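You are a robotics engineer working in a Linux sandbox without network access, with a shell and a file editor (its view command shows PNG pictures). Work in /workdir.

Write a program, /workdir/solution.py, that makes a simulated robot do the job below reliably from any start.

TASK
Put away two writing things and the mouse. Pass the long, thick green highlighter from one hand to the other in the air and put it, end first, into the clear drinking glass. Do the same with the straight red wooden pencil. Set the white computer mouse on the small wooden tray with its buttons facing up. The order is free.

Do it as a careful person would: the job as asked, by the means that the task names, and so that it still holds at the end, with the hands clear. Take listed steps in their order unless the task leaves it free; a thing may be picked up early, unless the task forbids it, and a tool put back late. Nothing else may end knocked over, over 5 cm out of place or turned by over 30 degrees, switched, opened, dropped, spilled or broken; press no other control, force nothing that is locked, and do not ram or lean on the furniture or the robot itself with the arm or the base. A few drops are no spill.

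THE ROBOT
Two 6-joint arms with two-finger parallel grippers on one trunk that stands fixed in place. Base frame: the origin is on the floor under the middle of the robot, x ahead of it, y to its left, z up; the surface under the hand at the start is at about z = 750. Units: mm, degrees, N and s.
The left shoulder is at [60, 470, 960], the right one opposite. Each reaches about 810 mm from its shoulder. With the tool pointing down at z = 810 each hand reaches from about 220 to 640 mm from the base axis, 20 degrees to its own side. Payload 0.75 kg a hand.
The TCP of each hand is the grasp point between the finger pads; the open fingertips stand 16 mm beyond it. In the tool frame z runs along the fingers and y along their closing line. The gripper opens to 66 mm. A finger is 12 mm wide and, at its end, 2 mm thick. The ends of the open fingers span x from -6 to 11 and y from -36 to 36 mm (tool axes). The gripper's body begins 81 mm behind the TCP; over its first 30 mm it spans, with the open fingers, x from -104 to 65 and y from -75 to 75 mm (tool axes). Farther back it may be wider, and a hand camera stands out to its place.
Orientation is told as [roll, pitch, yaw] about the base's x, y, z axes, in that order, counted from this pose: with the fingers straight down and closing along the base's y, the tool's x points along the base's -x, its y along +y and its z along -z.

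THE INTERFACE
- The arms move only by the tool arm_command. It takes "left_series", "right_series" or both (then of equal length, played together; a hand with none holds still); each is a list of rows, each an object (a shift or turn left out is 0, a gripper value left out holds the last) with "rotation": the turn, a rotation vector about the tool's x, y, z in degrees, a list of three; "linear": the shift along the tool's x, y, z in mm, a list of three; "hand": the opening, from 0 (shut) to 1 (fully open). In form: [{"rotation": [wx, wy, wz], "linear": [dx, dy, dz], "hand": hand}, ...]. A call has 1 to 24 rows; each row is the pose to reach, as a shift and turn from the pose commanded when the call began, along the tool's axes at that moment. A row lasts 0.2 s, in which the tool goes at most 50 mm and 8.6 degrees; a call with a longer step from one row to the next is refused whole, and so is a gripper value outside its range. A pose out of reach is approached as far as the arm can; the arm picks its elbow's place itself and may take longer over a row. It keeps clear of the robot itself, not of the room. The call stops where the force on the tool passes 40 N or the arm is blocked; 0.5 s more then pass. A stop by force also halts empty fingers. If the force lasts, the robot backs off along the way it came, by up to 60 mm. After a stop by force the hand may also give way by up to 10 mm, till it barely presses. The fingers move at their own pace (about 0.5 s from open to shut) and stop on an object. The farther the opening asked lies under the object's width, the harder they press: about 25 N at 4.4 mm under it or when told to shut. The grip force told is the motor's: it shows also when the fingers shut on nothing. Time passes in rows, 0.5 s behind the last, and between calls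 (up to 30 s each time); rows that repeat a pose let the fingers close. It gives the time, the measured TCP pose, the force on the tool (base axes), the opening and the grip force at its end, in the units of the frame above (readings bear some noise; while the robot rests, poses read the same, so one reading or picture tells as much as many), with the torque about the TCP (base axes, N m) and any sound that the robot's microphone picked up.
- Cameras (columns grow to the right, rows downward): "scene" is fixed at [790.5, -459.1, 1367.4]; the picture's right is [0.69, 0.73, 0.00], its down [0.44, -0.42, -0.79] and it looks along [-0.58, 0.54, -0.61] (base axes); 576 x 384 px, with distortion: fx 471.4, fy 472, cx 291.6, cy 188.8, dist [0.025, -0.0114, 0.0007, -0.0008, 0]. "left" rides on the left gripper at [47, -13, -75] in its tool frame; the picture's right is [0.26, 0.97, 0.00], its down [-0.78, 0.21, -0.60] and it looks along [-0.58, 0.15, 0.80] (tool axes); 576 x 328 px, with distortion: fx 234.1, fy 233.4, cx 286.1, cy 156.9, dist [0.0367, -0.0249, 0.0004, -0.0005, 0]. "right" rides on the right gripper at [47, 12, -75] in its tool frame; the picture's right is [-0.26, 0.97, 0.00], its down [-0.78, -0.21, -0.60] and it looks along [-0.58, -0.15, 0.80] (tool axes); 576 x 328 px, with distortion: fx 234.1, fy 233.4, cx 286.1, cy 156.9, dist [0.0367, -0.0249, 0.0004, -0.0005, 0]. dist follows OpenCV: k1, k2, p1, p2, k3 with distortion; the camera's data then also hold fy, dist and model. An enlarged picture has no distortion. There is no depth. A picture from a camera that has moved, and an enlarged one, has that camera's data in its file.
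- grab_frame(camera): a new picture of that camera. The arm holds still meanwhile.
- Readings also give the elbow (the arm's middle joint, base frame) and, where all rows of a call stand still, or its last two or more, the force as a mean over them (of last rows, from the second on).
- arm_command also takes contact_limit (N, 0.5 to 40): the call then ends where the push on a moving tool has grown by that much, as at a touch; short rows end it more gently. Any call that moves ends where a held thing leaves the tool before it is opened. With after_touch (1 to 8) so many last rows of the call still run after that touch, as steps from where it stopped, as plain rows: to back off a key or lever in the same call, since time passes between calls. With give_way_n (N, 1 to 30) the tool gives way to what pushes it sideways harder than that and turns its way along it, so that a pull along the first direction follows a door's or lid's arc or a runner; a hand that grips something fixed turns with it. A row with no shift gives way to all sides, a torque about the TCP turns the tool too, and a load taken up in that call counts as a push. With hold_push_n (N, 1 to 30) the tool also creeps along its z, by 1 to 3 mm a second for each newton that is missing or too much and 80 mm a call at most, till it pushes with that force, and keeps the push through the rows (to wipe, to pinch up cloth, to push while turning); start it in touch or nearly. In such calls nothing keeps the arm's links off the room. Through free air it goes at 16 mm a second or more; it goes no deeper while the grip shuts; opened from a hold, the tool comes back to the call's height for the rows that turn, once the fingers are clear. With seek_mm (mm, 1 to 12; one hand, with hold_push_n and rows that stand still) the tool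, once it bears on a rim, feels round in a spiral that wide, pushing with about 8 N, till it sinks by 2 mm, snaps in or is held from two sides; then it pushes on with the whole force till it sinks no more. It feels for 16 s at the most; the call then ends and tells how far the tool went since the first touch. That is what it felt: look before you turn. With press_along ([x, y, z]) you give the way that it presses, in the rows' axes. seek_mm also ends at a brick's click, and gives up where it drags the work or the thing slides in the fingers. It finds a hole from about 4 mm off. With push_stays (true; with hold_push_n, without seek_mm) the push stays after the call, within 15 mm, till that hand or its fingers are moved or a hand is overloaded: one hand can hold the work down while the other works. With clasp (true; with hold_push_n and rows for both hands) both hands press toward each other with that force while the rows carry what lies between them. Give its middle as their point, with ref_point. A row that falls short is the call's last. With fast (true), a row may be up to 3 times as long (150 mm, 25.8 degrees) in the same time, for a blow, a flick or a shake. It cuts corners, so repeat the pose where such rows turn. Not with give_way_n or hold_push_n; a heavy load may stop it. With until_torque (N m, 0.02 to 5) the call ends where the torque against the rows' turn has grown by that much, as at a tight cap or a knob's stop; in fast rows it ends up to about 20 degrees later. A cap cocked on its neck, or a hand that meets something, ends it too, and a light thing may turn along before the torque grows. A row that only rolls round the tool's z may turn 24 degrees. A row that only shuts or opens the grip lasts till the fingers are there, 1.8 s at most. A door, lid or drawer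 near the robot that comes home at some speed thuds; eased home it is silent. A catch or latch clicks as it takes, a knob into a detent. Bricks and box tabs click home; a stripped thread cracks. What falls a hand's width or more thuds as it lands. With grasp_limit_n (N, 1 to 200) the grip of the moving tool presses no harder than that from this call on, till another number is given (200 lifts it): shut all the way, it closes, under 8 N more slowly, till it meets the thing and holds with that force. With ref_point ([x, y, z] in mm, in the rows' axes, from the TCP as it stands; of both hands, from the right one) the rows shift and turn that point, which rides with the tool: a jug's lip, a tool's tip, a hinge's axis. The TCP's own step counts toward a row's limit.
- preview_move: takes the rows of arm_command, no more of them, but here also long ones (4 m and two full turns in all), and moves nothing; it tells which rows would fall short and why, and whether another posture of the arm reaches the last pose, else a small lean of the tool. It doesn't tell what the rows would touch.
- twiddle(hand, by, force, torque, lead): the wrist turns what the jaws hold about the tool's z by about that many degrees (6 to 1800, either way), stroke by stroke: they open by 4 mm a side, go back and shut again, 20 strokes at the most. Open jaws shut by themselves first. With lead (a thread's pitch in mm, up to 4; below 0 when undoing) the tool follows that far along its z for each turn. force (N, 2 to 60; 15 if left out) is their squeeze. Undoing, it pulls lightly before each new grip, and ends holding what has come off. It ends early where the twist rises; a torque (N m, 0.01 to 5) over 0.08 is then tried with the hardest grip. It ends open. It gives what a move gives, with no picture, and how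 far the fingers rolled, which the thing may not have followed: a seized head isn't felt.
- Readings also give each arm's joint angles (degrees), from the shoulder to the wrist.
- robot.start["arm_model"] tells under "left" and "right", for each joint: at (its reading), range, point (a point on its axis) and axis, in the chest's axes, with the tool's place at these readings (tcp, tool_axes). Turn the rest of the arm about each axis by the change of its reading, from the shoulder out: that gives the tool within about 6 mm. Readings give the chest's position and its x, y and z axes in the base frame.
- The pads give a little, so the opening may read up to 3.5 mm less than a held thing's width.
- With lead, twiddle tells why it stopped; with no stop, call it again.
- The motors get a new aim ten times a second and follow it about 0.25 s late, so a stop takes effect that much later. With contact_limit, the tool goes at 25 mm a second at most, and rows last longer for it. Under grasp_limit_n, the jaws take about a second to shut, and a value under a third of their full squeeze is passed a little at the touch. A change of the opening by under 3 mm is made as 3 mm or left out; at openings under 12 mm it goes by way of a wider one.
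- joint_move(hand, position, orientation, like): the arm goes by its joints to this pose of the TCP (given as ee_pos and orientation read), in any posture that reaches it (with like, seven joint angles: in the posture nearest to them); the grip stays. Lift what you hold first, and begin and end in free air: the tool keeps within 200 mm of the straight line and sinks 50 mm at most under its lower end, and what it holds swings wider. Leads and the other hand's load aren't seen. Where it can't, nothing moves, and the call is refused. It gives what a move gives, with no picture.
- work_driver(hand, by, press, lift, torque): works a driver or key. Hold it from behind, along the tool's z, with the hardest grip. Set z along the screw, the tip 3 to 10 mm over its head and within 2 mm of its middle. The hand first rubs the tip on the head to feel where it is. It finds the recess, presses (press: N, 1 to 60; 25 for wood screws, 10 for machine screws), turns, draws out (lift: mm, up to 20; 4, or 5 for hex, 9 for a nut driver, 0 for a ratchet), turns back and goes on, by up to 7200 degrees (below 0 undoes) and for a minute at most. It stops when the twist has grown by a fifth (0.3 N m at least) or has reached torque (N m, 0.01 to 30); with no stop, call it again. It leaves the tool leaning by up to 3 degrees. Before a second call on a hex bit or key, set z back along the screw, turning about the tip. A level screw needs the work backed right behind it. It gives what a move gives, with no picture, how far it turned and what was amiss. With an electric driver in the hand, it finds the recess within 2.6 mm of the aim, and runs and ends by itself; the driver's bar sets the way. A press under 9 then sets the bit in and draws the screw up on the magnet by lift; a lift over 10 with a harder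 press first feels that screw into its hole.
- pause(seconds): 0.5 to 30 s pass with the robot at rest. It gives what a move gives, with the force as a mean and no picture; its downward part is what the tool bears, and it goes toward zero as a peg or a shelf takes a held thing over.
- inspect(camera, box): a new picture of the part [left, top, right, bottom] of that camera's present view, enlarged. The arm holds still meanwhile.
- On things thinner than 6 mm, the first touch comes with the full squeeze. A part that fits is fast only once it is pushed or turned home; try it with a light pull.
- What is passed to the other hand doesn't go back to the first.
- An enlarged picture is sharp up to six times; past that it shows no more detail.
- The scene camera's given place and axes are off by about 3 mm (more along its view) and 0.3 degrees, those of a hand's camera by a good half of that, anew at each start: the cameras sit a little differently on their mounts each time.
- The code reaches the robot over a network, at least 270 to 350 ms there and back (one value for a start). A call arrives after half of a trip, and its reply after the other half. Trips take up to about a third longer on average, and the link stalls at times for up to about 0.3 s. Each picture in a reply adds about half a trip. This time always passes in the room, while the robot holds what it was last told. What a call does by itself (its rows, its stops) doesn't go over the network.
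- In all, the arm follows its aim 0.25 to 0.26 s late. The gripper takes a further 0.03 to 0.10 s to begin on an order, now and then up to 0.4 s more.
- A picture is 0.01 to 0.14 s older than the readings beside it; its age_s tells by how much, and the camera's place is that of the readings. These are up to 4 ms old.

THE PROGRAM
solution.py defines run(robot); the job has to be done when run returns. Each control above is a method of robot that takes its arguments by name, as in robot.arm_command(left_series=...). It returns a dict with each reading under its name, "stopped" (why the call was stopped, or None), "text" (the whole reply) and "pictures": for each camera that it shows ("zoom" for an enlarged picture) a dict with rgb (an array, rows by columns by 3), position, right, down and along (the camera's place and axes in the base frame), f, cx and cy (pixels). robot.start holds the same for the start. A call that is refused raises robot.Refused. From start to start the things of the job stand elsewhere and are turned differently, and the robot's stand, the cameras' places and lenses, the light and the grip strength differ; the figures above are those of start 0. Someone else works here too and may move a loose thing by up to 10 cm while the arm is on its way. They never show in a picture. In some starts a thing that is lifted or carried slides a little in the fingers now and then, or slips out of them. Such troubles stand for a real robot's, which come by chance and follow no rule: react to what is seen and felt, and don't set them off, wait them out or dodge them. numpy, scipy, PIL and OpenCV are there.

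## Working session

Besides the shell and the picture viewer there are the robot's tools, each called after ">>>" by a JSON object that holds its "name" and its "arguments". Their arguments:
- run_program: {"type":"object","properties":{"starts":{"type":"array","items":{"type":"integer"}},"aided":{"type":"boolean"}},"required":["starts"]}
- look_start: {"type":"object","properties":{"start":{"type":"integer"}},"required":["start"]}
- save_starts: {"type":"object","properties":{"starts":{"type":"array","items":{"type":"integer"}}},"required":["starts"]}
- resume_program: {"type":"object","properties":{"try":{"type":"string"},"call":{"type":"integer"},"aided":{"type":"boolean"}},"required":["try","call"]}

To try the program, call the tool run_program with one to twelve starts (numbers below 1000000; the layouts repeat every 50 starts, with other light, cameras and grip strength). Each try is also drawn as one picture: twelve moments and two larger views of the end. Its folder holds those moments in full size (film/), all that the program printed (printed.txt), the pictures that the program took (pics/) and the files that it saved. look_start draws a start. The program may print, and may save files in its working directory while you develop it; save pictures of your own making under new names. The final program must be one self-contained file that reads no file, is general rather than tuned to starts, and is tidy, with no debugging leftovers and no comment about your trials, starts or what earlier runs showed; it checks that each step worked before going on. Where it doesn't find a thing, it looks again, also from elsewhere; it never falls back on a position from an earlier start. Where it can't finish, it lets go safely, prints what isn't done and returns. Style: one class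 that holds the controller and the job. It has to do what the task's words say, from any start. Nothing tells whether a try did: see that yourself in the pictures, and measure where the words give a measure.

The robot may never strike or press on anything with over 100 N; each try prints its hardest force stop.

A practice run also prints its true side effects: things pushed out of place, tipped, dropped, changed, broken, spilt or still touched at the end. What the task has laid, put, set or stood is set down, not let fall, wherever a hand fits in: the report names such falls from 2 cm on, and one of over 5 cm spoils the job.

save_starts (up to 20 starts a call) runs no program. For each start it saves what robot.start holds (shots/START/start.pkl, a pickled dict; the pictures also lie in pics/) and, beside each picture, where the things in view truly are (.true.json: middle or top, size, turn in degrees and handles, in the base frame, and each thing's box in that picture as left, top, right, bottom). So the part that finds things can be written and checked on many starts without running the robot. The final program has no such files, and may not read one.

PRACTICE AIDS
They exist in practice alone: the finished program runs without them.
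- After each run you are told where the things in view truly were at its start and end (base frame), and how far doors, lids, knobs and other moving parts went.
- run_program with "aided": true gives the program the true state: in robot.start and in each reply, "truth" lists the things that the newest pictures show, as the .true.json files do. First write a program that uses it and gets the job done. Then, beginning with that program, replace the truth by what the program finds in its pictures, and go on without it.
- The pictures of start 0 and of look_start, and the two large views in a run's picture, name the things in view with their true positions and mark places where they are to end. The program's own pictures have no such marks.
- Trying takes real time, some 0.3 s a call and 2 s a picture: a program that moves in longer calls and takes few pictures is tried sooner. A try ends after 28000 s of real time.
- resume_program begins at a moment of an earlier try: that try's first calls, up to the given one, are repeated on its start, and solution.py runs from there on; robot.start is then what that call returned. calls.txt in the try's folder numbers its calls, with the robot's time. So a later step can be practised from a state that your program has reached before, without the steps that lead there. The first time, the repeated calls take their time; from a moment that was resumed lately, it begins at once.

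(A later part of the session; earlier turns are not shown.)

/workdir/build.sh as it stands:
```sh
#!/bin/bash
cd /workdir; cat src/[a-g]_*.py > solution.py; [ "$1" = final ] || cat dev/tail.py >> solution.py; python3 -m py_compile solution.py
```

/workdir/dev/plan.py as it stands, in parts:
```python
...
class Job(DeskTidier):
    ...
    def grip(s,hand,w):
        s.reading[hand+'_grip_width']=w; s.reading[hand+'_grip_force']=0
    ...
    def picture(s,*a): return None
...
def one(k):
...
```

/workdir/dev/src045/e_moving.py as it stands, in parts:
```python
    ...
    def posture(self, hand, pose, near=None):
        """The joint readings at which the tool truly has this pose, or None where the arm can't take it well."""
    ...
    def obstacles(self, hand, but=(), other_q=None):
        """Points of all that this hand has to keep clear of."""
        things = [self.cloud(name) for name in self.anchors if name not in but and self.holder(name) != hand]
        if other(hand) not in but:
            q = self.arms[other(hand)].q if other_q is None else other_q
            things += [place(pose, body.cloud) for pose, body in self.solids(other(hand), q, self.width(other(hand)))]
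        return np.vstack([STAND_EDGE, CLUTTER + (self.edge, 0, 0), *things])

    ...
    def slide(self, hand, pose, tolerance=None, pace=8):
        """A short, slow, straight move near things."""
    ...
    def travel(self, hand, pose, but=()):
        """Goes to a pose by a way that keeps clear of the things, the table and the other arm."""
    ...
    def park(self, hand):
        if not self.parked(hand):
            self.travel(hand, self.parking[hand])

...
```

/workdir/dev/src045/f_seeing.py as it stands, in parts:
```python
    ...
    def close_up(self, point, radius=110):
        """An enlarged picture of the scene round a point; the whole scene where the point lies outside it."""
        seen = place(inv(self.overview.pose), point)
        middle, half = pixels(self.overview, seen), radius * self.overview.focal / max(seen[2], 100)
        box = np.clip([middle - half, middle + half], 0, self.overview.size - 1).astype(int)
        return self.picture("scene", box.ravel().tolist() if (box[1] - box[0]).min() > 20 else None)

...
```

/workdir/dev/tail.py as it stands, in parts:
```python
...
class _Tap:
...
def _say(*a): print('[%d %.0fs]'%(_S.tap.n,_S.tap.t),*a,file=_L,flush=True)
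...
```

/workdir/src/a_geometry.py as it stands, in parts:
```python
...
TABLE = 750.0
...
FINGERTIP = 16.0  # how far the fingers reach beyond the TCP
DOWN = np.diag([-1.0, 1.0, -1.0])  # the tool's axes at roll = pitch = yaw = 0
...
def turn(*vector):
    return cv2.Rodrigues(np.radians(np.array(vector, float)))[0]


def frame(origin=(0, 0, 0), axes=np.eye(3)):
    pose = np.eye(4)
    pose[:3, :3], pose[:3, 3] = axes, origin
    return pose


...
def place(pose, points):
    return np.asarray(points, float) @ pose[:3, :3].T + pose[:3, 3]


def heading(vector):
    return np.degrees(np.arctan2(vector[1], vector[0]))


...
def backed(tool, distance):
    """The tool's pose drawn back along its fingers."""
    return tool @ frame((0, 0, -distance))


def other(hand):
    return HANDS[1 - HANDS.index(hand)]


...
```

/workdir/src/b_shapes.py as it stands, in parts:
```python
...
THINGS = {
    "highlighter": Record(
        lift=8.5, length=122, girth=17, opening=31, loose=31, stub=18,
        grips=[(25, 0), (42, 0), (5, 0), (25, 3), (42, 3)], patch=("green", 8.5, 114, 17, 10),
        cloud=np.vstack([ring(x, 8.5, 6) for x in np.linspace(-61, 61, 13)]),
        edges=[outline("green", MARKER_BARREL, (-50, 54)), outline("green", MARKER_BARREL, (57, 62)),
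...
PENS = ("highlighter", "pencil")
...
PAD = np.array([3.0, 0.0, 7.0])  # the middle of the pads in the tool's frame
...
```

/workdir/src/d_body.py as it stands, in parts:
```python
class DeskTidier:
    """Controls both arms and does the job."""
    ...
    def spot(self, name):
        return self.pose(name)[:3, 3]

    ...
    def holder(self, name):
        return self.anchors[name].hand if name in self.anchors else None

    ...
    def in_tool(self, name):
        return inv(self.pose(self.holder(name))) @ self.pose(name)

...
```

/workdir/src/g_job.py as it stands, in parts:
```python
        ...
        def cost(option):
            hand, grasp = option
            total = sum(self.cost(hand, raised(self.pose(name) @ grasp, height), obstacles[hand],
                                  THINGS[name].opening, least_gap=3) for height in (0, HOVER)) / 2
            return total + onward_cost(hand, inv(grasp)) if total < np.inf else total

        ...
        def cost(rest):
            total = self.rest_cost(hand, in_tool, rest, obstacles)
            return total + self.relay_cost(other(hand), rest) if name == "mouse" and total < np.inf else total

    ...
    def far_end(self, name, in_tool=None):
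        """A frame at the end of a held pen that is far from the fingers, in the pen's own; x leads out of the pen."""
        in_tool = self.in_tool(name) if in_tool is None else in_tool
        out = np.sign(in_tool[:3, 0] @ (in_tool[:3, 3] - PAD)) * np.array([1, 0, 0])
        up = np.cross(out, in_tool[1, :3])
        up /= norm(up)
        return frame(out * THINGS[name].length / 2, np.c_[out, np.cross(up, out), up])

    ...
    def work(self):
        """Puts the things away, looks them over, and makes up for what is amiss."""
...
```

```bash
cd /workdir && python3 dev/s.py 47 | cut -c1-170; grep -E "held|NOTE" runs/047_start520/dbg.txt | head -24 | cut -c1-100
```

```text
== 047_start520
[109 190s] STOP stopped in row 8 (left hand): the held thing left the tool; the commanded pose is now the measured one
[109 190s]   !! send ['left'] the highlighter has left the left hand
[111 195s] slide left [425.5 242.6 858.4] miss [ 3.4 -2.9 10.3] [ 0.2 -1.4 -0. ] q [31 22 97  2 58  4] w 12.1 F [-0.8, 0.0, -8.8] cpu 0.0
[147 245s] NOTE limit 2 15.5 4.7
[149 247s] NOTE limit 1 15.5 4.1
[151 250s] NOTE shake 15.5 3.2
[153 252s] NOTE firm 14.6 33.2
[189 323s] slid high [-1.5  0.   2.6] 4 deg
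[216 375s]   !! verify [] the pencil is not where it was expected
[234 396s]   adopt pencil left True  [320. 326. 754.] sup 0.20 (array([321.1, 322.3, 754. ]), [-0.22, 0.98, 0.0])
[245 419s] slide left [315.9 344.3 763.5] miss [ 4.4 -2.6  2.4] [-0.5 -0.5  0. ] q [ 25  17 134   2  28 -52] w 22.0 F [-10.0, 3.3, 6.7] cpu 0.0
[252 432s] NOTE limit 2 6.8 3.3
[254 434s] NOTE limit 1 6.8 3.4
[256 437s] NOTE shake 6.8 2.6
[258 439s] NOTE firm 5.9 32.5
[308 531s]   adopt pencil left False HOME [490.8 -58.6 835.2] sup 0.00
[313 548s]   adopt pencil scene False HOME [490.8 -58.5 835.2] sup 0.00
[319 562s]   adopt pencil scene False HOME [490.8 -58.6 835.2] sup 0.00
[320 562s]   adopt pencil scene False HOME [490.8 -58.6 835.2] sup 0.00
== 047_start606
[71 154s] NOTE limit 2 15.6 3.8
[73 156s] NOTE limit 1 15.6 3.3
[75 159s] NOTE shake 15.6 3.4
[77 161s] NOTE firm 14.6 29.2
[81 167s] slid high [ 0.6 -0.1  0.8] -4 deg
[119 242s] slide right [506.3  -2.2 867.5] miss [ 1.4 -0.4  4.6] [ 0.1 -0.5  0.6] q [ 60  53  64 -75  55 101] w 15.6 F [-11.0, -14.7, 8.2] cpu 0.0
[162 329s] NOTE limit 2 7.0 3.5
[164 332s] NOTE limit 1 7.0 2.6
[166 334s] NOTE shake 7.0 3.4
[168 337s] NOTE firm 6.0 28.7
[203 407s] slid penc [4.2 0.1 0.6] -1 deg
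[109 190s] STOP stopped in row 8 (left hand): the held thing left the tool; the commanded pose is no
[144 239s]      held high [-19.3  -0.    7.9] ang 179.4 
[147 245s] NOTE limit 2 15.5 4.7
[149 247s] NOTE limit 1 15.5 4.1
[151 250s] NOTE shake 15.5 3.2
[153 252s] NOTE firm 14.6 33.2
[158 261s]      held high [-19.3  -0.    8.8] ang 177.3 
[163 272s]      held high [-20.5   0.1   8.8] ang 177.9 
[163 272s]      held high [-19.5   0.    9.1] ang 177.8 
[167 277s]      held high [-19.3   0.2   9.6] ang 178.0 
[167 277s]      held high [-19.4   0.1   9.1] ang 177.6 
[170 281s]      held high [-19.3   0.1   9.4] ang 178.2 
[170 281s]      held high [-19.4   0.1   9.1] ang 177.6 
[178 294s]      held high [32.9 -0.1 37. ] ang -134.6 
[178 294s]      held high [32.7 -0.3 37.5] ang -134.7 
[189 323s]      held high [31.2 -0.3 40.1] ang -130.6 
[189 323s]      held high [30.5 -0.5 40. ] ang -130.5 
[193 328s]      held high [31.2 -0.4 40.1] ang -130.5 
[193 328s]      held high [30.5 -0.5 40.1] ang -130.4 
[198 336s]      held high [31.5 -0.3 40.2] ang -130.6 
[198 336s]      held high [30.6 -0.4 39.6] ang -130.6 
[249 425s]      held penc [-17.   -0.   12.7] ang -0.8 
[252 432s] NOTE limit 2 6.8 3.3
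[254 434s] NOTE limit 1 6.8 3.4
```

```bash
cd /workdir && cat > dev/swing_real.py <<'EOF'

# lets the held pens swing for real, by pushing their far end down with the other hand's shut fingers
def shove(job,name,angle,real=True):
    hand=job.holder(name); oth=other(hand); side=np.sign(job.arms[hand].shoulder[1])
    t=job.in_tool(name); e=(t@job.far_end(name))[:3,0]
    for lean,x,y,z in itertools.product((70,62,55),(0,-50,40),(60,0,120),(170,140,200)):
        axes=turn(0,0,-90*side-heading(DOWN@e))@DOWN
        hold=frame((job.inland+x,y*side,TABLE+z),axes); pads=place(hold,PAD)
        P=[]
        for th in (-25,0,15,30,45,angle):
            tip=pads+turn(th*side,0,0)@np.array([0,-62*side,4+THINGS[name].girth/2])
            for spin in (0,180,90,-90):
                A=turn(0,0,90*side)@turn(0,-lean,0)@DOWN@turn(0,0,spin)
                P.append((spin,frame(tip-A@(PAD[0],0,FINGERTIP-4),A)))
        q=job.posture(hand,hold)
        if q is None: continue
        obs=job.obstacles(oth,[name],q)
        for spin in (0,180,90,-90):
            path=[p for s,p in P if s==spin]
            if all(job.cost(oth,p,obs,0,least_gap=6)<np.inf for p in path+[backed(path[-1],40)]): break
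        else: continue
        break
    else: return print('no shove')
    job.travel(hand,hold); job.grip(oth,0); job.travel(oth,path[0])
    for p in path[1:]: job.slide(oth,p)
    job.slide(oth,backed(path[-1],40)); job.park(oth)
    if real: job.picture(hand); job.close_up(job.spot(hand))
def run(robot):
    _S.tap=_Tap(robot); job=DeskTidier(_S.tap)
    rng=np.random.default_rng(int(abs(robot.start['left_ee_pos'][0])*10)+1)
    swung=set()
    pick=job.pick
    def p(name,hands,cost):
        pick(name,hands,cost)
        if name in swung: return
        swung.add(name); a=rng.choice([58,66,74]); _say('NOTE shove',name,a); shove(job,name,a)
    job.pick=p
    job.put_mouse=lambda:job.done.add('mouse')
    ch=job.check_home
    job.check_home=lambda n,c: None if n=='mouse' else ch(n,c)
    try:
        job.work()
    except Exception:
        _say(traceback.format_exc()); print(traceback.format_exc()[-600:])
    pickle.dump(_S.tap.log,open('log.pkl','wb'))
EOF
cat > /tmp/sp.py <<'EOF'
import sys,traceback
sys.argv=['x','0','8']
exec(open('dev/plan.py').read().split("if __name__")[0])
exec(open('dev/swing_real.py').read().split("def run")[0])
pk=Job.pick
def p(s,n,*a):
    pk(s,n,*a)
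    if n in PENS: shove(s,n,66,False)
Job.pick=p; Job.put_mouse=lambda s:s.done.add('mouse')
for k in (20,6,4,7): print(one(k)[:3])
EOF
python3 /tmp/sp.py
```

```text
(20, ['All three things are put away.'], [])
(6, ['All three things are put away.'], [])
(4, ['All three things are put away.'], [])
(7, ['All three things are put away.'], [])
```

```bash
cd /workdir && ./build.sh; cat dev/swing_real.py >> solution.py
```

```text
(no output)
```

>>> {"name": "run_program", "arguments": {"starts": [520,606,604,607]}}

```text
start 520: the program ran to its end; ended at 550 s after 276 calls; force stops 0; side effects: none; picture: runs/048_start520/film.png
truly, at the start (base frame, mm): highlighter middle [447.0, 237.0, 758.0], turned -27.0 degrees; drinking glass middle [471.0, -56.0, 796.0], turned 110.0 degrees; pencil middle [277.0, 283.0, 754.0], turned 104.0 degrees; computer mouse middle [361.0, -5.0, 761.0], turned 0.0 degrees; wooden tray middle [394.0, -281.0, 756.0], turned -160.0 degrees; scroll wheel middle [361.0, 23.0, 763.0], turned to -0.0 degrees (shut 0.0, open 360.0); main mouse button middle [347.0, 28.0, 761.0], slid to -0.0 (shut 0.0, open 1.0); menu mouse button middle [374.0, 28.0, 761.0], slid to -0.0 (shut 0.0, open 1.0); patch lead plug middle [531.0, 257.0, 755.0], turned -11.0 degrees; recorder stop key middle [605.0, 276.0, 806.0], slid to -0.0 (shut 0.0, open 3.0); recorder forward key middle [605.0, 303.0, 806.0], slid to -0.0 (shut 0.0, open 3.0); recorder rewind key middle [605.0, 330.0, 806.0], slid to -0.0 (shut 0.0, open 3.0); cassette middle [565.0, 150.0, 756.0], turned -87.0 degrees; recorder play key middle [605.0, 357.0, 806.0], slid to -0.0 (shut 0.0, open 3.0); recorder record key middle [605.0, 384.0, 806.0],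 slid to -0.0 (shut 0.0, open 3.0); patch lead middle [543.0, 379.0, 753.0]
truly, at the end (base frame, mm): highlighter middle [480.0, -69.0, 820.0], turned -55.0 degrees; drinking glass middle [471.0, -56.0, 796.0], turned 110.0 degrees; pencil middle [446.0, -51.0, 832.0], turned -40.0 degrees; computer mouse middle [361.0, -5.0, 761.0], turned 0.0 degrees; wooden tray middle [394.0, -281.0, 756.0], turned -160.0 degrees
truly, parts that move: scroll wheel turns from 0 (shut) to 360 (open) degrees: -0 at the start, -0 to -0 on the way, -0 at the end; main mouse button slides from 0 (shut) to 1 (open) mm: -0 at the start, -0 to -0 on the way, -0 at the end; menu mouse button slides from 0 (shut) to 1 (open) mm: -0 at the start, -0 to -0 on the way, -0 at the end; recorder stop key slides from 0 (shut) to 3 (open) mm: -0 at the start, -0 to -0 on the way, -0 at the end; recorder forward key slides from 0 (shut) to 3 (open) mm: -0 at the start, -0 to -0 on the way, -0 at the end; recorder rewind key slides from 0 (shut) to 3 (open) mm: -0 at the start, -0 to -0 on the way, -0 at the end; recorder play key slides from 0 (shut) to 3 (open) mm: -0 at the start, -0 to -0 on the way, -0 at the end; recorder record key slides from 0 (shut) to 3 (open) mm: -0 at the start, -0 to -0 on the way, -0 at the end
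the highlighter lies otherwise than was thought
the pencil lies otherwise than was thought
All three things are put away.

start 606: the program ran to its end; ended at 620 s after 287 calls; force stops 0; side effects: none; picture: runs/048_start606/film.png
truly, at the start (base frame, mm): highlighter middle [500.0, 137.0, 758.0], turned -81.0 degrees; drinking glass middle [531.0, -4.0, 796.0], turned 138.0 degrees; pencil middle [377.0, 206.0, 754.0], turned -156.0 degrees; computer mouse middle [367.0, -9.0, 761.0], turned 89.0 degrees; wooden tray middle [432.0, -125.0, 756.0], turned -176.0 degrees; main mouse button middle [334.0, -22.0, 761.0], slid to -0.0 (shut 0.0, open 1.0); scroll wheel middle [339.0, -9.0, 763.0], turned to -0.0 degrees (shut 0.0, open 360.0); menu mouse button middle [334.0, 5.0, 761.0], slid to -0.0 (shut 0.0, open 1.0); sponge middle [640.0, -250.0, 766.0]
truly, at the end (base frame, mm): highlighter middle [516.0, -5.0, 819.0], turned -1.0 degrees; drinking glass middle [531.0, -4.0, 796.0], turned 138.0 degrees; pencil middle [543.0, -26.0, 832.0], turned -81.0 degrees; computer mouse middle [367.0, -9.0, 761.0], turned 89.0 degrees; wooden tray middle [432.0, -125.0, 756.0], turned -176.0 degrees
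truly, parts that move: main mouse button slides from 0 (shut) to 1 (open) mm: -0 at the start, -0 to -0 on the way, -0 at the end; scroll wheel turns from 0 (shut) to 360 (open) degrees: -0 at the start, -0 to -0 on the way, -0 at the end; menu mouse button slides from 0 (shut) to 1 (open) mm: -0 at the start, -0 to -0 on the way, -0 at the end; recorder stop key slides from 0 (shut) to 3 (open) mm: -0 at the start, -0 to -0 on the way, -0 at the end; recorder forward key slides from 0 (shut) to 3 (open) mm: -0 at the start, -0 to -0 on the way, -0 at the end; recorder rewind key slides from 0 (shut) to 3 (open) mm: -0 at the start, -0 to -0 on the way, -0 at the end; recorder play key slides from 0 (shut) to 3 (open) mm: -0 at the start, -0 to -0 on the way, -0 at the end; recorder record key slides from 0 (shut) to 3 (open) mm: -0 at the start, -0 to -0 on the way, -0 at the end
the highlighter is not where it was expected
the highlighter lies otherwise than was thought
the pencil lies otherwise than was thought
All three things are put away.

start 604: the program ran to its end; ended at 539 s after 236 calls; force stops 0; side effects: none; picture: runs/048_start604/film.png
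truly, at the start (base frame, mm): highlighter middle [468.0, 123.0, 758.0], turned 59.0 degrees; drinking glass middle [512.0, -99.0, 796.0], turned 110.0 degrees; pencil middle [408.0, 163.0, 754.0], turned -90.0 degrees; computer mouse middle [299.0, 16.0, 761.0], turned 68.0 degrees; wooden tray middle [329.0, -159.0, 756.0], turned -42.0 degrees; main mouse button middle [264.0, 16.0, 761.0], slid to -0.0 (shut 0.0, open 1.0); menu mouse button middle [274.0, 40.0, 761.0], slid to -0.0 (shut 0.0, open 1.0); patch lead plug middle [531.0, 257.0, 755.0], turned -11.0 degrees; recorder stop key middle [605.0, 276.0, 806.0], slid to -0.0 (shut 0.0, open 3.0); cassette middle [565.0, 150.0, 756.0], turned -87.0 degrees; recorder forward key middle [605.0, 303.0, 806.0], slid to -0.0 (shut 0.0, open 3.0); recorder rewind key middle [605.0, 330.0, 806.0], slid to -0.0 (shut 0.0, open 3.0); recorder play key middle [605.0, 357.0, 806.0], slid to -0.0 (shut 0.0, open 3.0); patch lead middle [543.0, 379.0, 753.0]; recorder record key middle [605.0, 384.0, 806.0], slid to -0.0 (shut 0.0, open 3.0); recorder lid middle [677.0, 330.0, 808.0], turned to -0.0 degrees (shut 0.0, open 95.0)
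truly, at the end (base frame, mm): highlighter middle [500.0, -90.0, 819.0], turned 155.0 degrees; drinking glass middle [512.0, -99.0, 796.0], turned 110.0 degrees; pencil middle [484.0, -98.0, 834.0], turned 145.0 degrees; computer mouse middle [299.0, 16.0, 761.0], turned 68.0 degrees; wooden tray middle [329.0, -159.0, 756.0], turned -42.0 degrees; patch lead plug middle [547.0, 498.0, 755.0], turned -171.0 degrees; patch lead middle [543.0, 379.0, 753.0]; recorder record key middle [605.0, 384.0, 806.0], slid to -0.0 (shut 0.0, open 3.0); recorder play key middle [605.0, 357.0, 806.0], slid to -0.0 (shut 0.0, open 3.0); recorder rewind key middle [605.0, 330.0, 806.0], slid to -0.0 (shut 0.0, open 3.0); usb stick middle [571.0, 583.0, 754.0], turned -70.0 degrees; recorder forward key middle [605.0, 303.0, 806.0], slid to -0.0 (shut 0.0, open 3.0)
truly, parts that move: main mouse button slides from 0 (shut) to 1 (open) mm: -0 at the start, -0 to -0 on the way, -0 at the end; menu mouse button slides from 0 (shut) to 1 (open) mm: -0 at the start, -0 to -0 on the way, -0 at the end; recorder stop key slides from 0 (shut) to 3 (open) mm: -0 at the start, -0 to -0 on the way, -0 at the end; recorder forward key slides from 0 (shut) to 3 (open) mm: -0 at the start, -0 to -0 on the way, -0 at the end; recorder rewind key slides from 0 (shut) to 3 (open) mm: -0 at the start, -0 to -0 on the way, -0 at the end; recorder play key slides from 0 (shut) to 3 (open) mm: -0 at the start, -0 to -0 on the way, -0 at the end; recorder record key slides from 0 (shut) to 3 (open) mm: -0 at the start, -0 to -0 on the way, -0 at the end; recorder lid turns from 0 (shut) to 95 (open) degrees: -0 at the start, -0 to -0 on the way, -0 at the end
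the highlighter lies otherwise than was thought
the pencil lies otherwise than was thought
All three things are put away.

start 607: the program ran to its end; ended at 476 s after 228 calls; force stops 0; side effects: none; picture: runs/048_start607/film.png
truly, at the start (base frame, mm): highlighter middle [491.0, 195.0, 758.0], turned 151.0 degrees; drinking glass middle [552.0, 0.0, 796.0], turned -20.0 degrees; pencil middle [391.0, 166.0, 754.0], turned 91.0 degrees; computer mouse middle [418.0, -76.0, 761.0], turned 91.0 degrees; wooden tray middle [411.0, -230.0, 756.0], turned -52.0 degrees; scroll wheel middle [390.0, -77.0, 763.0], turned to -0.0 degrees (shut 0.0, open 360.0); main mouse button middle [386.0, -90.0, 761.0], slid to -0.0 (shut 0.0, open 1.0); menu mouse button middle [385.0, -64.0, 761.0], slid to -0.0 (shut 0.0, open 1.0); sponge middle [640.0, -250.0, 766.0]
truly, at the end (base frame, mm): highlighter middle [538.0, 0.0, 818.0], turned 6.0 degrees; drinking glass middle [552.0, 0.0, 796.0], turned -20.0 degrees; pencil middle [531.0, -13.0, 832.0], turned 9.0 degrees; computer mouse middle [418.0, -76.0, 761.0], turned 91.0 degrees; wooden tray middle [411.0, -230.0, 756.0], turned -52.0 degrees; cassette middle [615.0, 150.0, 756.0], turned -87.0 degrees; menu mouse button middle [385.0, -64.0, 761.0], slid to -0.0 (shut 0.0, open 1.0); scroll wheel middle [390.0, -77.0, 763.0], turned to -0.0 degrees (shut 0.0, open 360.0); patch lead plug middle [581.0, 257.0, 755.0], turned -11.0 degrees; main mouse button middle [386.0, -90.0, 761.0], slid to -0.0 (shut 0.0, open 1.0); recorder stop key middle [655.0, 276.0, 806.0], slid to -0.0 (shut 0.0, open 3.0); recorder forward key middle [655.0, 303.0, 806.0], slid to -0.0 (shut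 0.0, open 3.0); recorder rewind key middle [655.0, 330.0, 806.0], slid to -0.0 (shut 0.0, open 3.0); microphone plug middle [726.0, 175.0, 756.0], turned -90.0 degrees; recorder play key middle [655.0, 357.0, 806.0], slid to -0.0 (shut 0.0, open 3.0); rechargeable battery middle [750.0, 50.0, 757.0], turned -90.0 degrees
truly, parts that move: scroll wheel turns from 0 (shut) to 360 (open) degrees: -0 at the start, -0 to -0 on the way, -0 at the end; main mouse button slides from 0 (shut) to 1 (open) mm: -0 at the start, -0 to -0 on the way, -0 at the end; menu mouse button slides from 0 (shut) to 1 (open) mm: -0 at the start, -0 to -0 on the way, -0 at the end; recorder stop key slides from 0 (shut) to 3 (open) mm: -0 at the start, -0 to -0 on the way, -0 at the end; recorder forward key slides from 0 (shut) to 3 (open) mm: -0 at the start, -0 to -0 on the way, -0 at the end; recorder rewind key slides from 0 (shut) to 3 (open) mm: -0 at the start, -0 to -0 on the way, -0 at the end; recorder play key slides from 0 (shut) to 3 (open) mm: -0 at the start, -0 to -0 on the way, -0 at the end; recorder record key slides from 0 (shut) to 3 (open) mm: -0 at the start, -0 to -0 on the way, -0 at the end
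the highlighter lies otherwise than was thought
the pencil lies otherwise than was thought
All three things are put away.
```

```bash
cd /workdir && ./build.sh; python3 dev/s.py 48 | cut -c1-150; awk -F'[][ ]' '$2>=78 && $2<=125' runs/048_start606/dbg.txt | grep -v "DONE\|slide" | cut -c1-150
```

```text
== 048_start520
[106 181s] NOTE shove highlighter 66
[116 213s] slide right [389.   -1.  882.1] miss [5.1 0.4 5.9] [ 0.4  0.8 -0.6] q [ 42  36 100 104  44 137] w 0.0 F [-10.6, -12.6, 7.7] cpu 0.0
[117 215s] slide right [389.   15.1 865.5] miss [ 6.  -0.5  5.3] [ 0.4  1.  -0.4] q [ 43  40  97 106  43 136] w 0.0 F [-10.1, -14.0, 7.0] cpu 0.0
[133 251s]   !! verify [] the highlighter lies otherwise than was thought
[151 299s] slid high [13.3  0.  26.7] -61 deg
[220 436s]   !! verify [] the pencil lies otherwise than was thought
[230 456s] slid penc [14.5  0.2  0.8] 2 deg
== 048_start604
[66 147s] NOTE shove highlighter 66
[74 176s] slide right [404.   -7.2 899.7] miss [1.1 2.7 8.1] [ 0.  -1.  -0.6] q [  38   35   97  105   49 -132] w 0.0 F [-10.4, -9.4, 8.1] cpu 0.0
[75 179s] slide right [404.    0.1 884.9] miss [2.8 1.6 4.5] [ 0.4 -0.4 -0.5] q [  39   37   96  106   48 -134] w 0.0 F [-8.9, -11.0, 7.2] cpu 0.0
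[85 202s]   !! verify [] the highlighter lies otherwise than was thought
[86 202s] slid high [17.9 -0.1 26.4] -71 deg
[157 354s] NOTE shove pencil 66
[164 374s] slide right [407.  -6. 923.] miss [1.9 1.6 6.3] [-0.5  0.1 -0.6] q [ 38  32  96 101  48 -37] w 0.0 F [-4.5, -4.5, 5.1] cpu 0.0
[175 397s]   !! verify [] the pencil lies otherwise than was thought
[176 397s] slid penc [13.5 -0.1 27.4] -55 deg
[213 489s] slid penc [-3.6 -0.1  0.6] 0 deg
[229 517s]   adopt pencil left False HOME [ 535.4 -100.   835.2] sup 0.00
== 048_start606
[55 129s]   !! verify [] the highlighter is not where it was expected
[62 139s]   adopt highlighter scene True  [490.  218.  758.5] sup 0.99 (array([490.3, 220.8, 758.5]), [0.16, -0.99, 0.0])
[74 167s] slide left [492.6 199.6 763.5] miss [ 2.3 -2.2  4.2] [0.6 0.2 0.4] q [ 31  46  76   2  57 132] w 31.6 F [-14.3, 9.1, 10.3] cpu 0.0
[79 173s] NOTE shove highlighter 66
[89 206s] slide right [452.    0.1 884.9] miss [ 6.2 -1.3  3.4] [ 0.7 -0.4 -0.4] q [  35   43   85   97   50 -128] w 0.0 F [-6.2, -8.8, 6.4] cpu 0.0
[90 208s] slide right [452.   16.1 868.4] miss [ 8.2 -2.7  1.7] [ 1.2 -0.1 -0.5] q [  36   47   81   98   48 -129] w 0.0 F [-12.0, -14.3, 7.7] cpu 0.0
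[105 239s]   !! verify [] the highlighter lies otherwise than was thought
[112 258s] slid high [ 8.  -0.8 16.3] -50 deg
[116 266s] slid high [ 3.  -0.1  3.2] 0 deg
[141 315s] slid high [ 3.6 -0.1  0.9] -1 deg
[187 402s] NOTE shove pencil 66
[196 429s] slide right [455.    2.2 878.9] miss [ 4.3 -1.2  2.7] [-0.2 -0.5 -0.3] q [ 35  44  84  97  50 -38] w 0.0 F [-12.2, -12.4, 7.6] cpu 0.0
[197 431s] slide right [455.   19.2 863.7] miss [ 5.2 -1.5  0.4] [-0.2 -0.6 -0.2] q [ 37  48  80  98  49 -38] w 0.0 F [-13.8, -12.8, 6.2] cpu 0.0
[212 459s]   !! verify [] the pencil lies otherwise than was thought
[236 507s] slid penc [13.7  0.  21.6] -57 deg
== 048_start607
[63 132s] NOTE shove highlighter 66
[71 157s] slide right [448.    0.1 884.9] miss [ 4.5 -1.1  3.3] [ 0.6 -0.4 -0.5] q [  34   42   86  100   50 -125] w 0.0 F [-11.2, -11.6, 6.3] cpu 0.0
[72 160s] slide right [448.   16.1 868.4] miss [ 7.8 -2.6  2. ] [ 1.   0.1 -0.6] q [  35   46   82  101   48 -125] w 0.0 F [-10.9, -12.5, 6.8] cpu 0.0
[81 179s]   !! verify [] the highlighter lies otherwise than was thought
[82 179s] slid high [ 6.9 -0.1 16. ] -41 deg
[156 317s] NOTE shove pencil 58
[164 340s] slide right [451.    2.2 878.9] miss [ 4.7 -0.   3.2] [-0.4 -0.5 -0.2] q [ 34  44  84 100  50 -34] w 0.0 F [-12.3, -10.2, 6.4] cpu 0.0
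[165 342s] slide right [451.   12.1 868.8] miss [ 4.6 -1.1  1.9] [-0.3 -0.7 -0.1] q [ 35  46  83 101  49 -35] w 0.0 F [-10.5, -11.3, 6.9] cpu 0.0
[174 360s]   !! verify [] the pencil lies otherwise than was thought
[175 360s] slid penc [ 9.4  0.  23. ] -47 deg
[218 445s]   adopt pencil left False HOME [573.2   1.  835.1] sup 0.00
[224 463s]   adopt highlighter scene False HOME [558.6   0.6 818.7] sup 0.00
[225 463s]   adopt highlighter scene False HOME [558.6   0.6 818.7] sup 0.00
[78 173s]   see left sur 1 high 0.91[0.  0.7 1.1] penc 1.00[ 0.1  0.1 -0.2]
[78 173s]      held high [-25.1   0.7  10.6] ang 0.8 
[79 173s]   see scene sur 0 glas 0.73[ 0.2 -0.2  0. ] mous 0.95[-0. -0.  0.] tray 0.91[-0. -0. -0.]
[79 173s] NOTE shove highlighter 66
[82 186s] travel left [452.  60. 920.] miss [-0.5 -0.9 -1.7] [0.  0.3 0.1] q [ 46  50  37   2  92 -43] w 15.6 F [-20.7, 23.0, -5.9] cpu 0.1
[83 188s] grip right 0 -> 0.0 23.0
[85 197s] travel right [452.    1.8 957.5] miss [ 2.3 -0.2 -0.6] [ 0.2  0.2 -0.3] q [  35   36   83   89   49 -115] w 0.0 F [-10.0, -9.5, 3.1] cpu 0.1
[93 220s] travel right [ 299.9 -470.1 1079.8] miss [-0.5 -1.   0.6] [ 0.  -0.1  0.1] q [ -1 -22 108   1  94  -4] w 0.0 F [1.3, 1.7, -8.9] cpu 0.1
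[96 223s] grip right 66.0 -> 66.0 0.1
[97 228s] travel left [392.4 130.6 923. ] miss [-0.5  0.6 -1.2] [-0.3  0.1 -0.2] q [ 29  36  74  43  90 -27] w 15.6 F [20.2, -10.9, -3.2] cpu 0.0
[99 228s]   see left sur 6 glas 0.60 REJ high 0.06 REJ penc 1.00[ 0.3 -0.5  0.6] tray 1.00[ 0.8 -0.8  1.6]
[99 228s]   see scene sur 0 glas 0.90[-0.  -0.1 -0. ] mous 0.98[ 0. -0.  0.] tray 0.93[ 0. -0.  0.]
[102 239s] travel right [ 353.7   35.9 1025.3] miss [-0.8  2.4 -0.3] [-0.  -0.1 -0.3] q [59 22 73  3 48 -6] w 66.0 F [-10.2, -16.7, -3.5] cpu 0.1
[105 239s]   !! verify [] the highlighter lies otherwise than was thought
[105 239s]   !! hand_over ['highlighter'] the highlighter lies otherwise than was thought
[107 250s] travel right [ 299.9 -470.1 1079.8] miss [0.5 0.6 1.4] [-0.3 -0.5  0. ] q [ -1 -23 108   2  94  -4] w 66.0 F [-9.3, 2.1, -8.7] cpu 0.1
[108 250s]   see scene sur 0 glas 0.74[0.1 0.  0. ] mous 0.98[ 0. -0. -0.] tray 0.91[ 0. -0.  0.]
[110 258s] travel left [386.  133.4 919.8] miss [-1.2 -0.5 -1.1] [-0.2  0.1  0. ] q [ 28  16 122  99  46 -77] w 15.6 F [12.5, -4.1, -6.8] cpu 0.1
[112 258s]   see left sur 2 mous 1.00[ 1.4 -0.9  0.2] tray 1.00[ 1.6 -0.9  0.4]
[112 258s]   see scene sur 2 glas 0.90[ 0. -0.  0.] high 1.00[0.4 0.3 2.1] mous 0.95[ 0.1  0.  -0. ] tray 0.93[ 0. -0.  0.]
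[112 258s]      held high [-17.1  -0.1  26.9] ang -49.3 
[114 266s] travel right [437.2  19.7 947. ] miss [ 1.   0.9 -1.2] [ 0.  -0.1 -0.1] q [39 37 76 70 49 25] w 66.0 F [-14.4, -12.7, 1.6] cpu 0.1
[116 266s]   see right sur 3 glas 1.00[-0.5 -0.8 -0.4] high 1.00[-0.6 -5.4 -0.6] mous 0.97[-0.6 -0.8 -0.3] penc 0.97[-0.6 -1.2 -0.3]
[116 266s]      held high [-14.1  -0.2  30.1] ang -49.0 
[116 266s]   see left sur 0 mous 1.00[ 0.  -0.1  0.1] tray 1.00[ 0.  -0.1  0.1]
[119 270s]   see right sur 1 glas 1.00[ 0.3  0.4 -0.2] high 1.00[ 0.1  0.3 -0.5] mous 1.00[ 0.3  0.2 -0.2] penc 1.00[ 0.4  0.1 -0.2]
[119 270s]      held high [-14.5  -0.2  30.5] ang -48.9 
[119 270s]   see left sur 0 mous 1.00[ 0.  -0.1  0.1] tray 1.00[ 0.1 -0.1  0.1]
[123 275s]   see right sur 1 glas 1.00[-0.1  0.4 -0.3] high 1.00[-0.   0.4 -0.4] penc 1.00[ 0.   0.2 -0.4]
[123 275s]      held high [-14.6  -0.2  30.5] ang -48.9 
[123 275s]   see left sur 0 mous 1.00[ 0. -0.  0.] tray 1.00[0. 0. 0.]
```

```bash
cd /workdir && ./build.sh && cp -r src dev/src049 && tail -3 solution.py | cut -c1-80
```

```text
    except Exception:
        _say(traceback.format_exc()); print(traceback.format_exc()[-600:])
    pickle.dump(_S.tap.log,open('log.pkl','wb'))
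```

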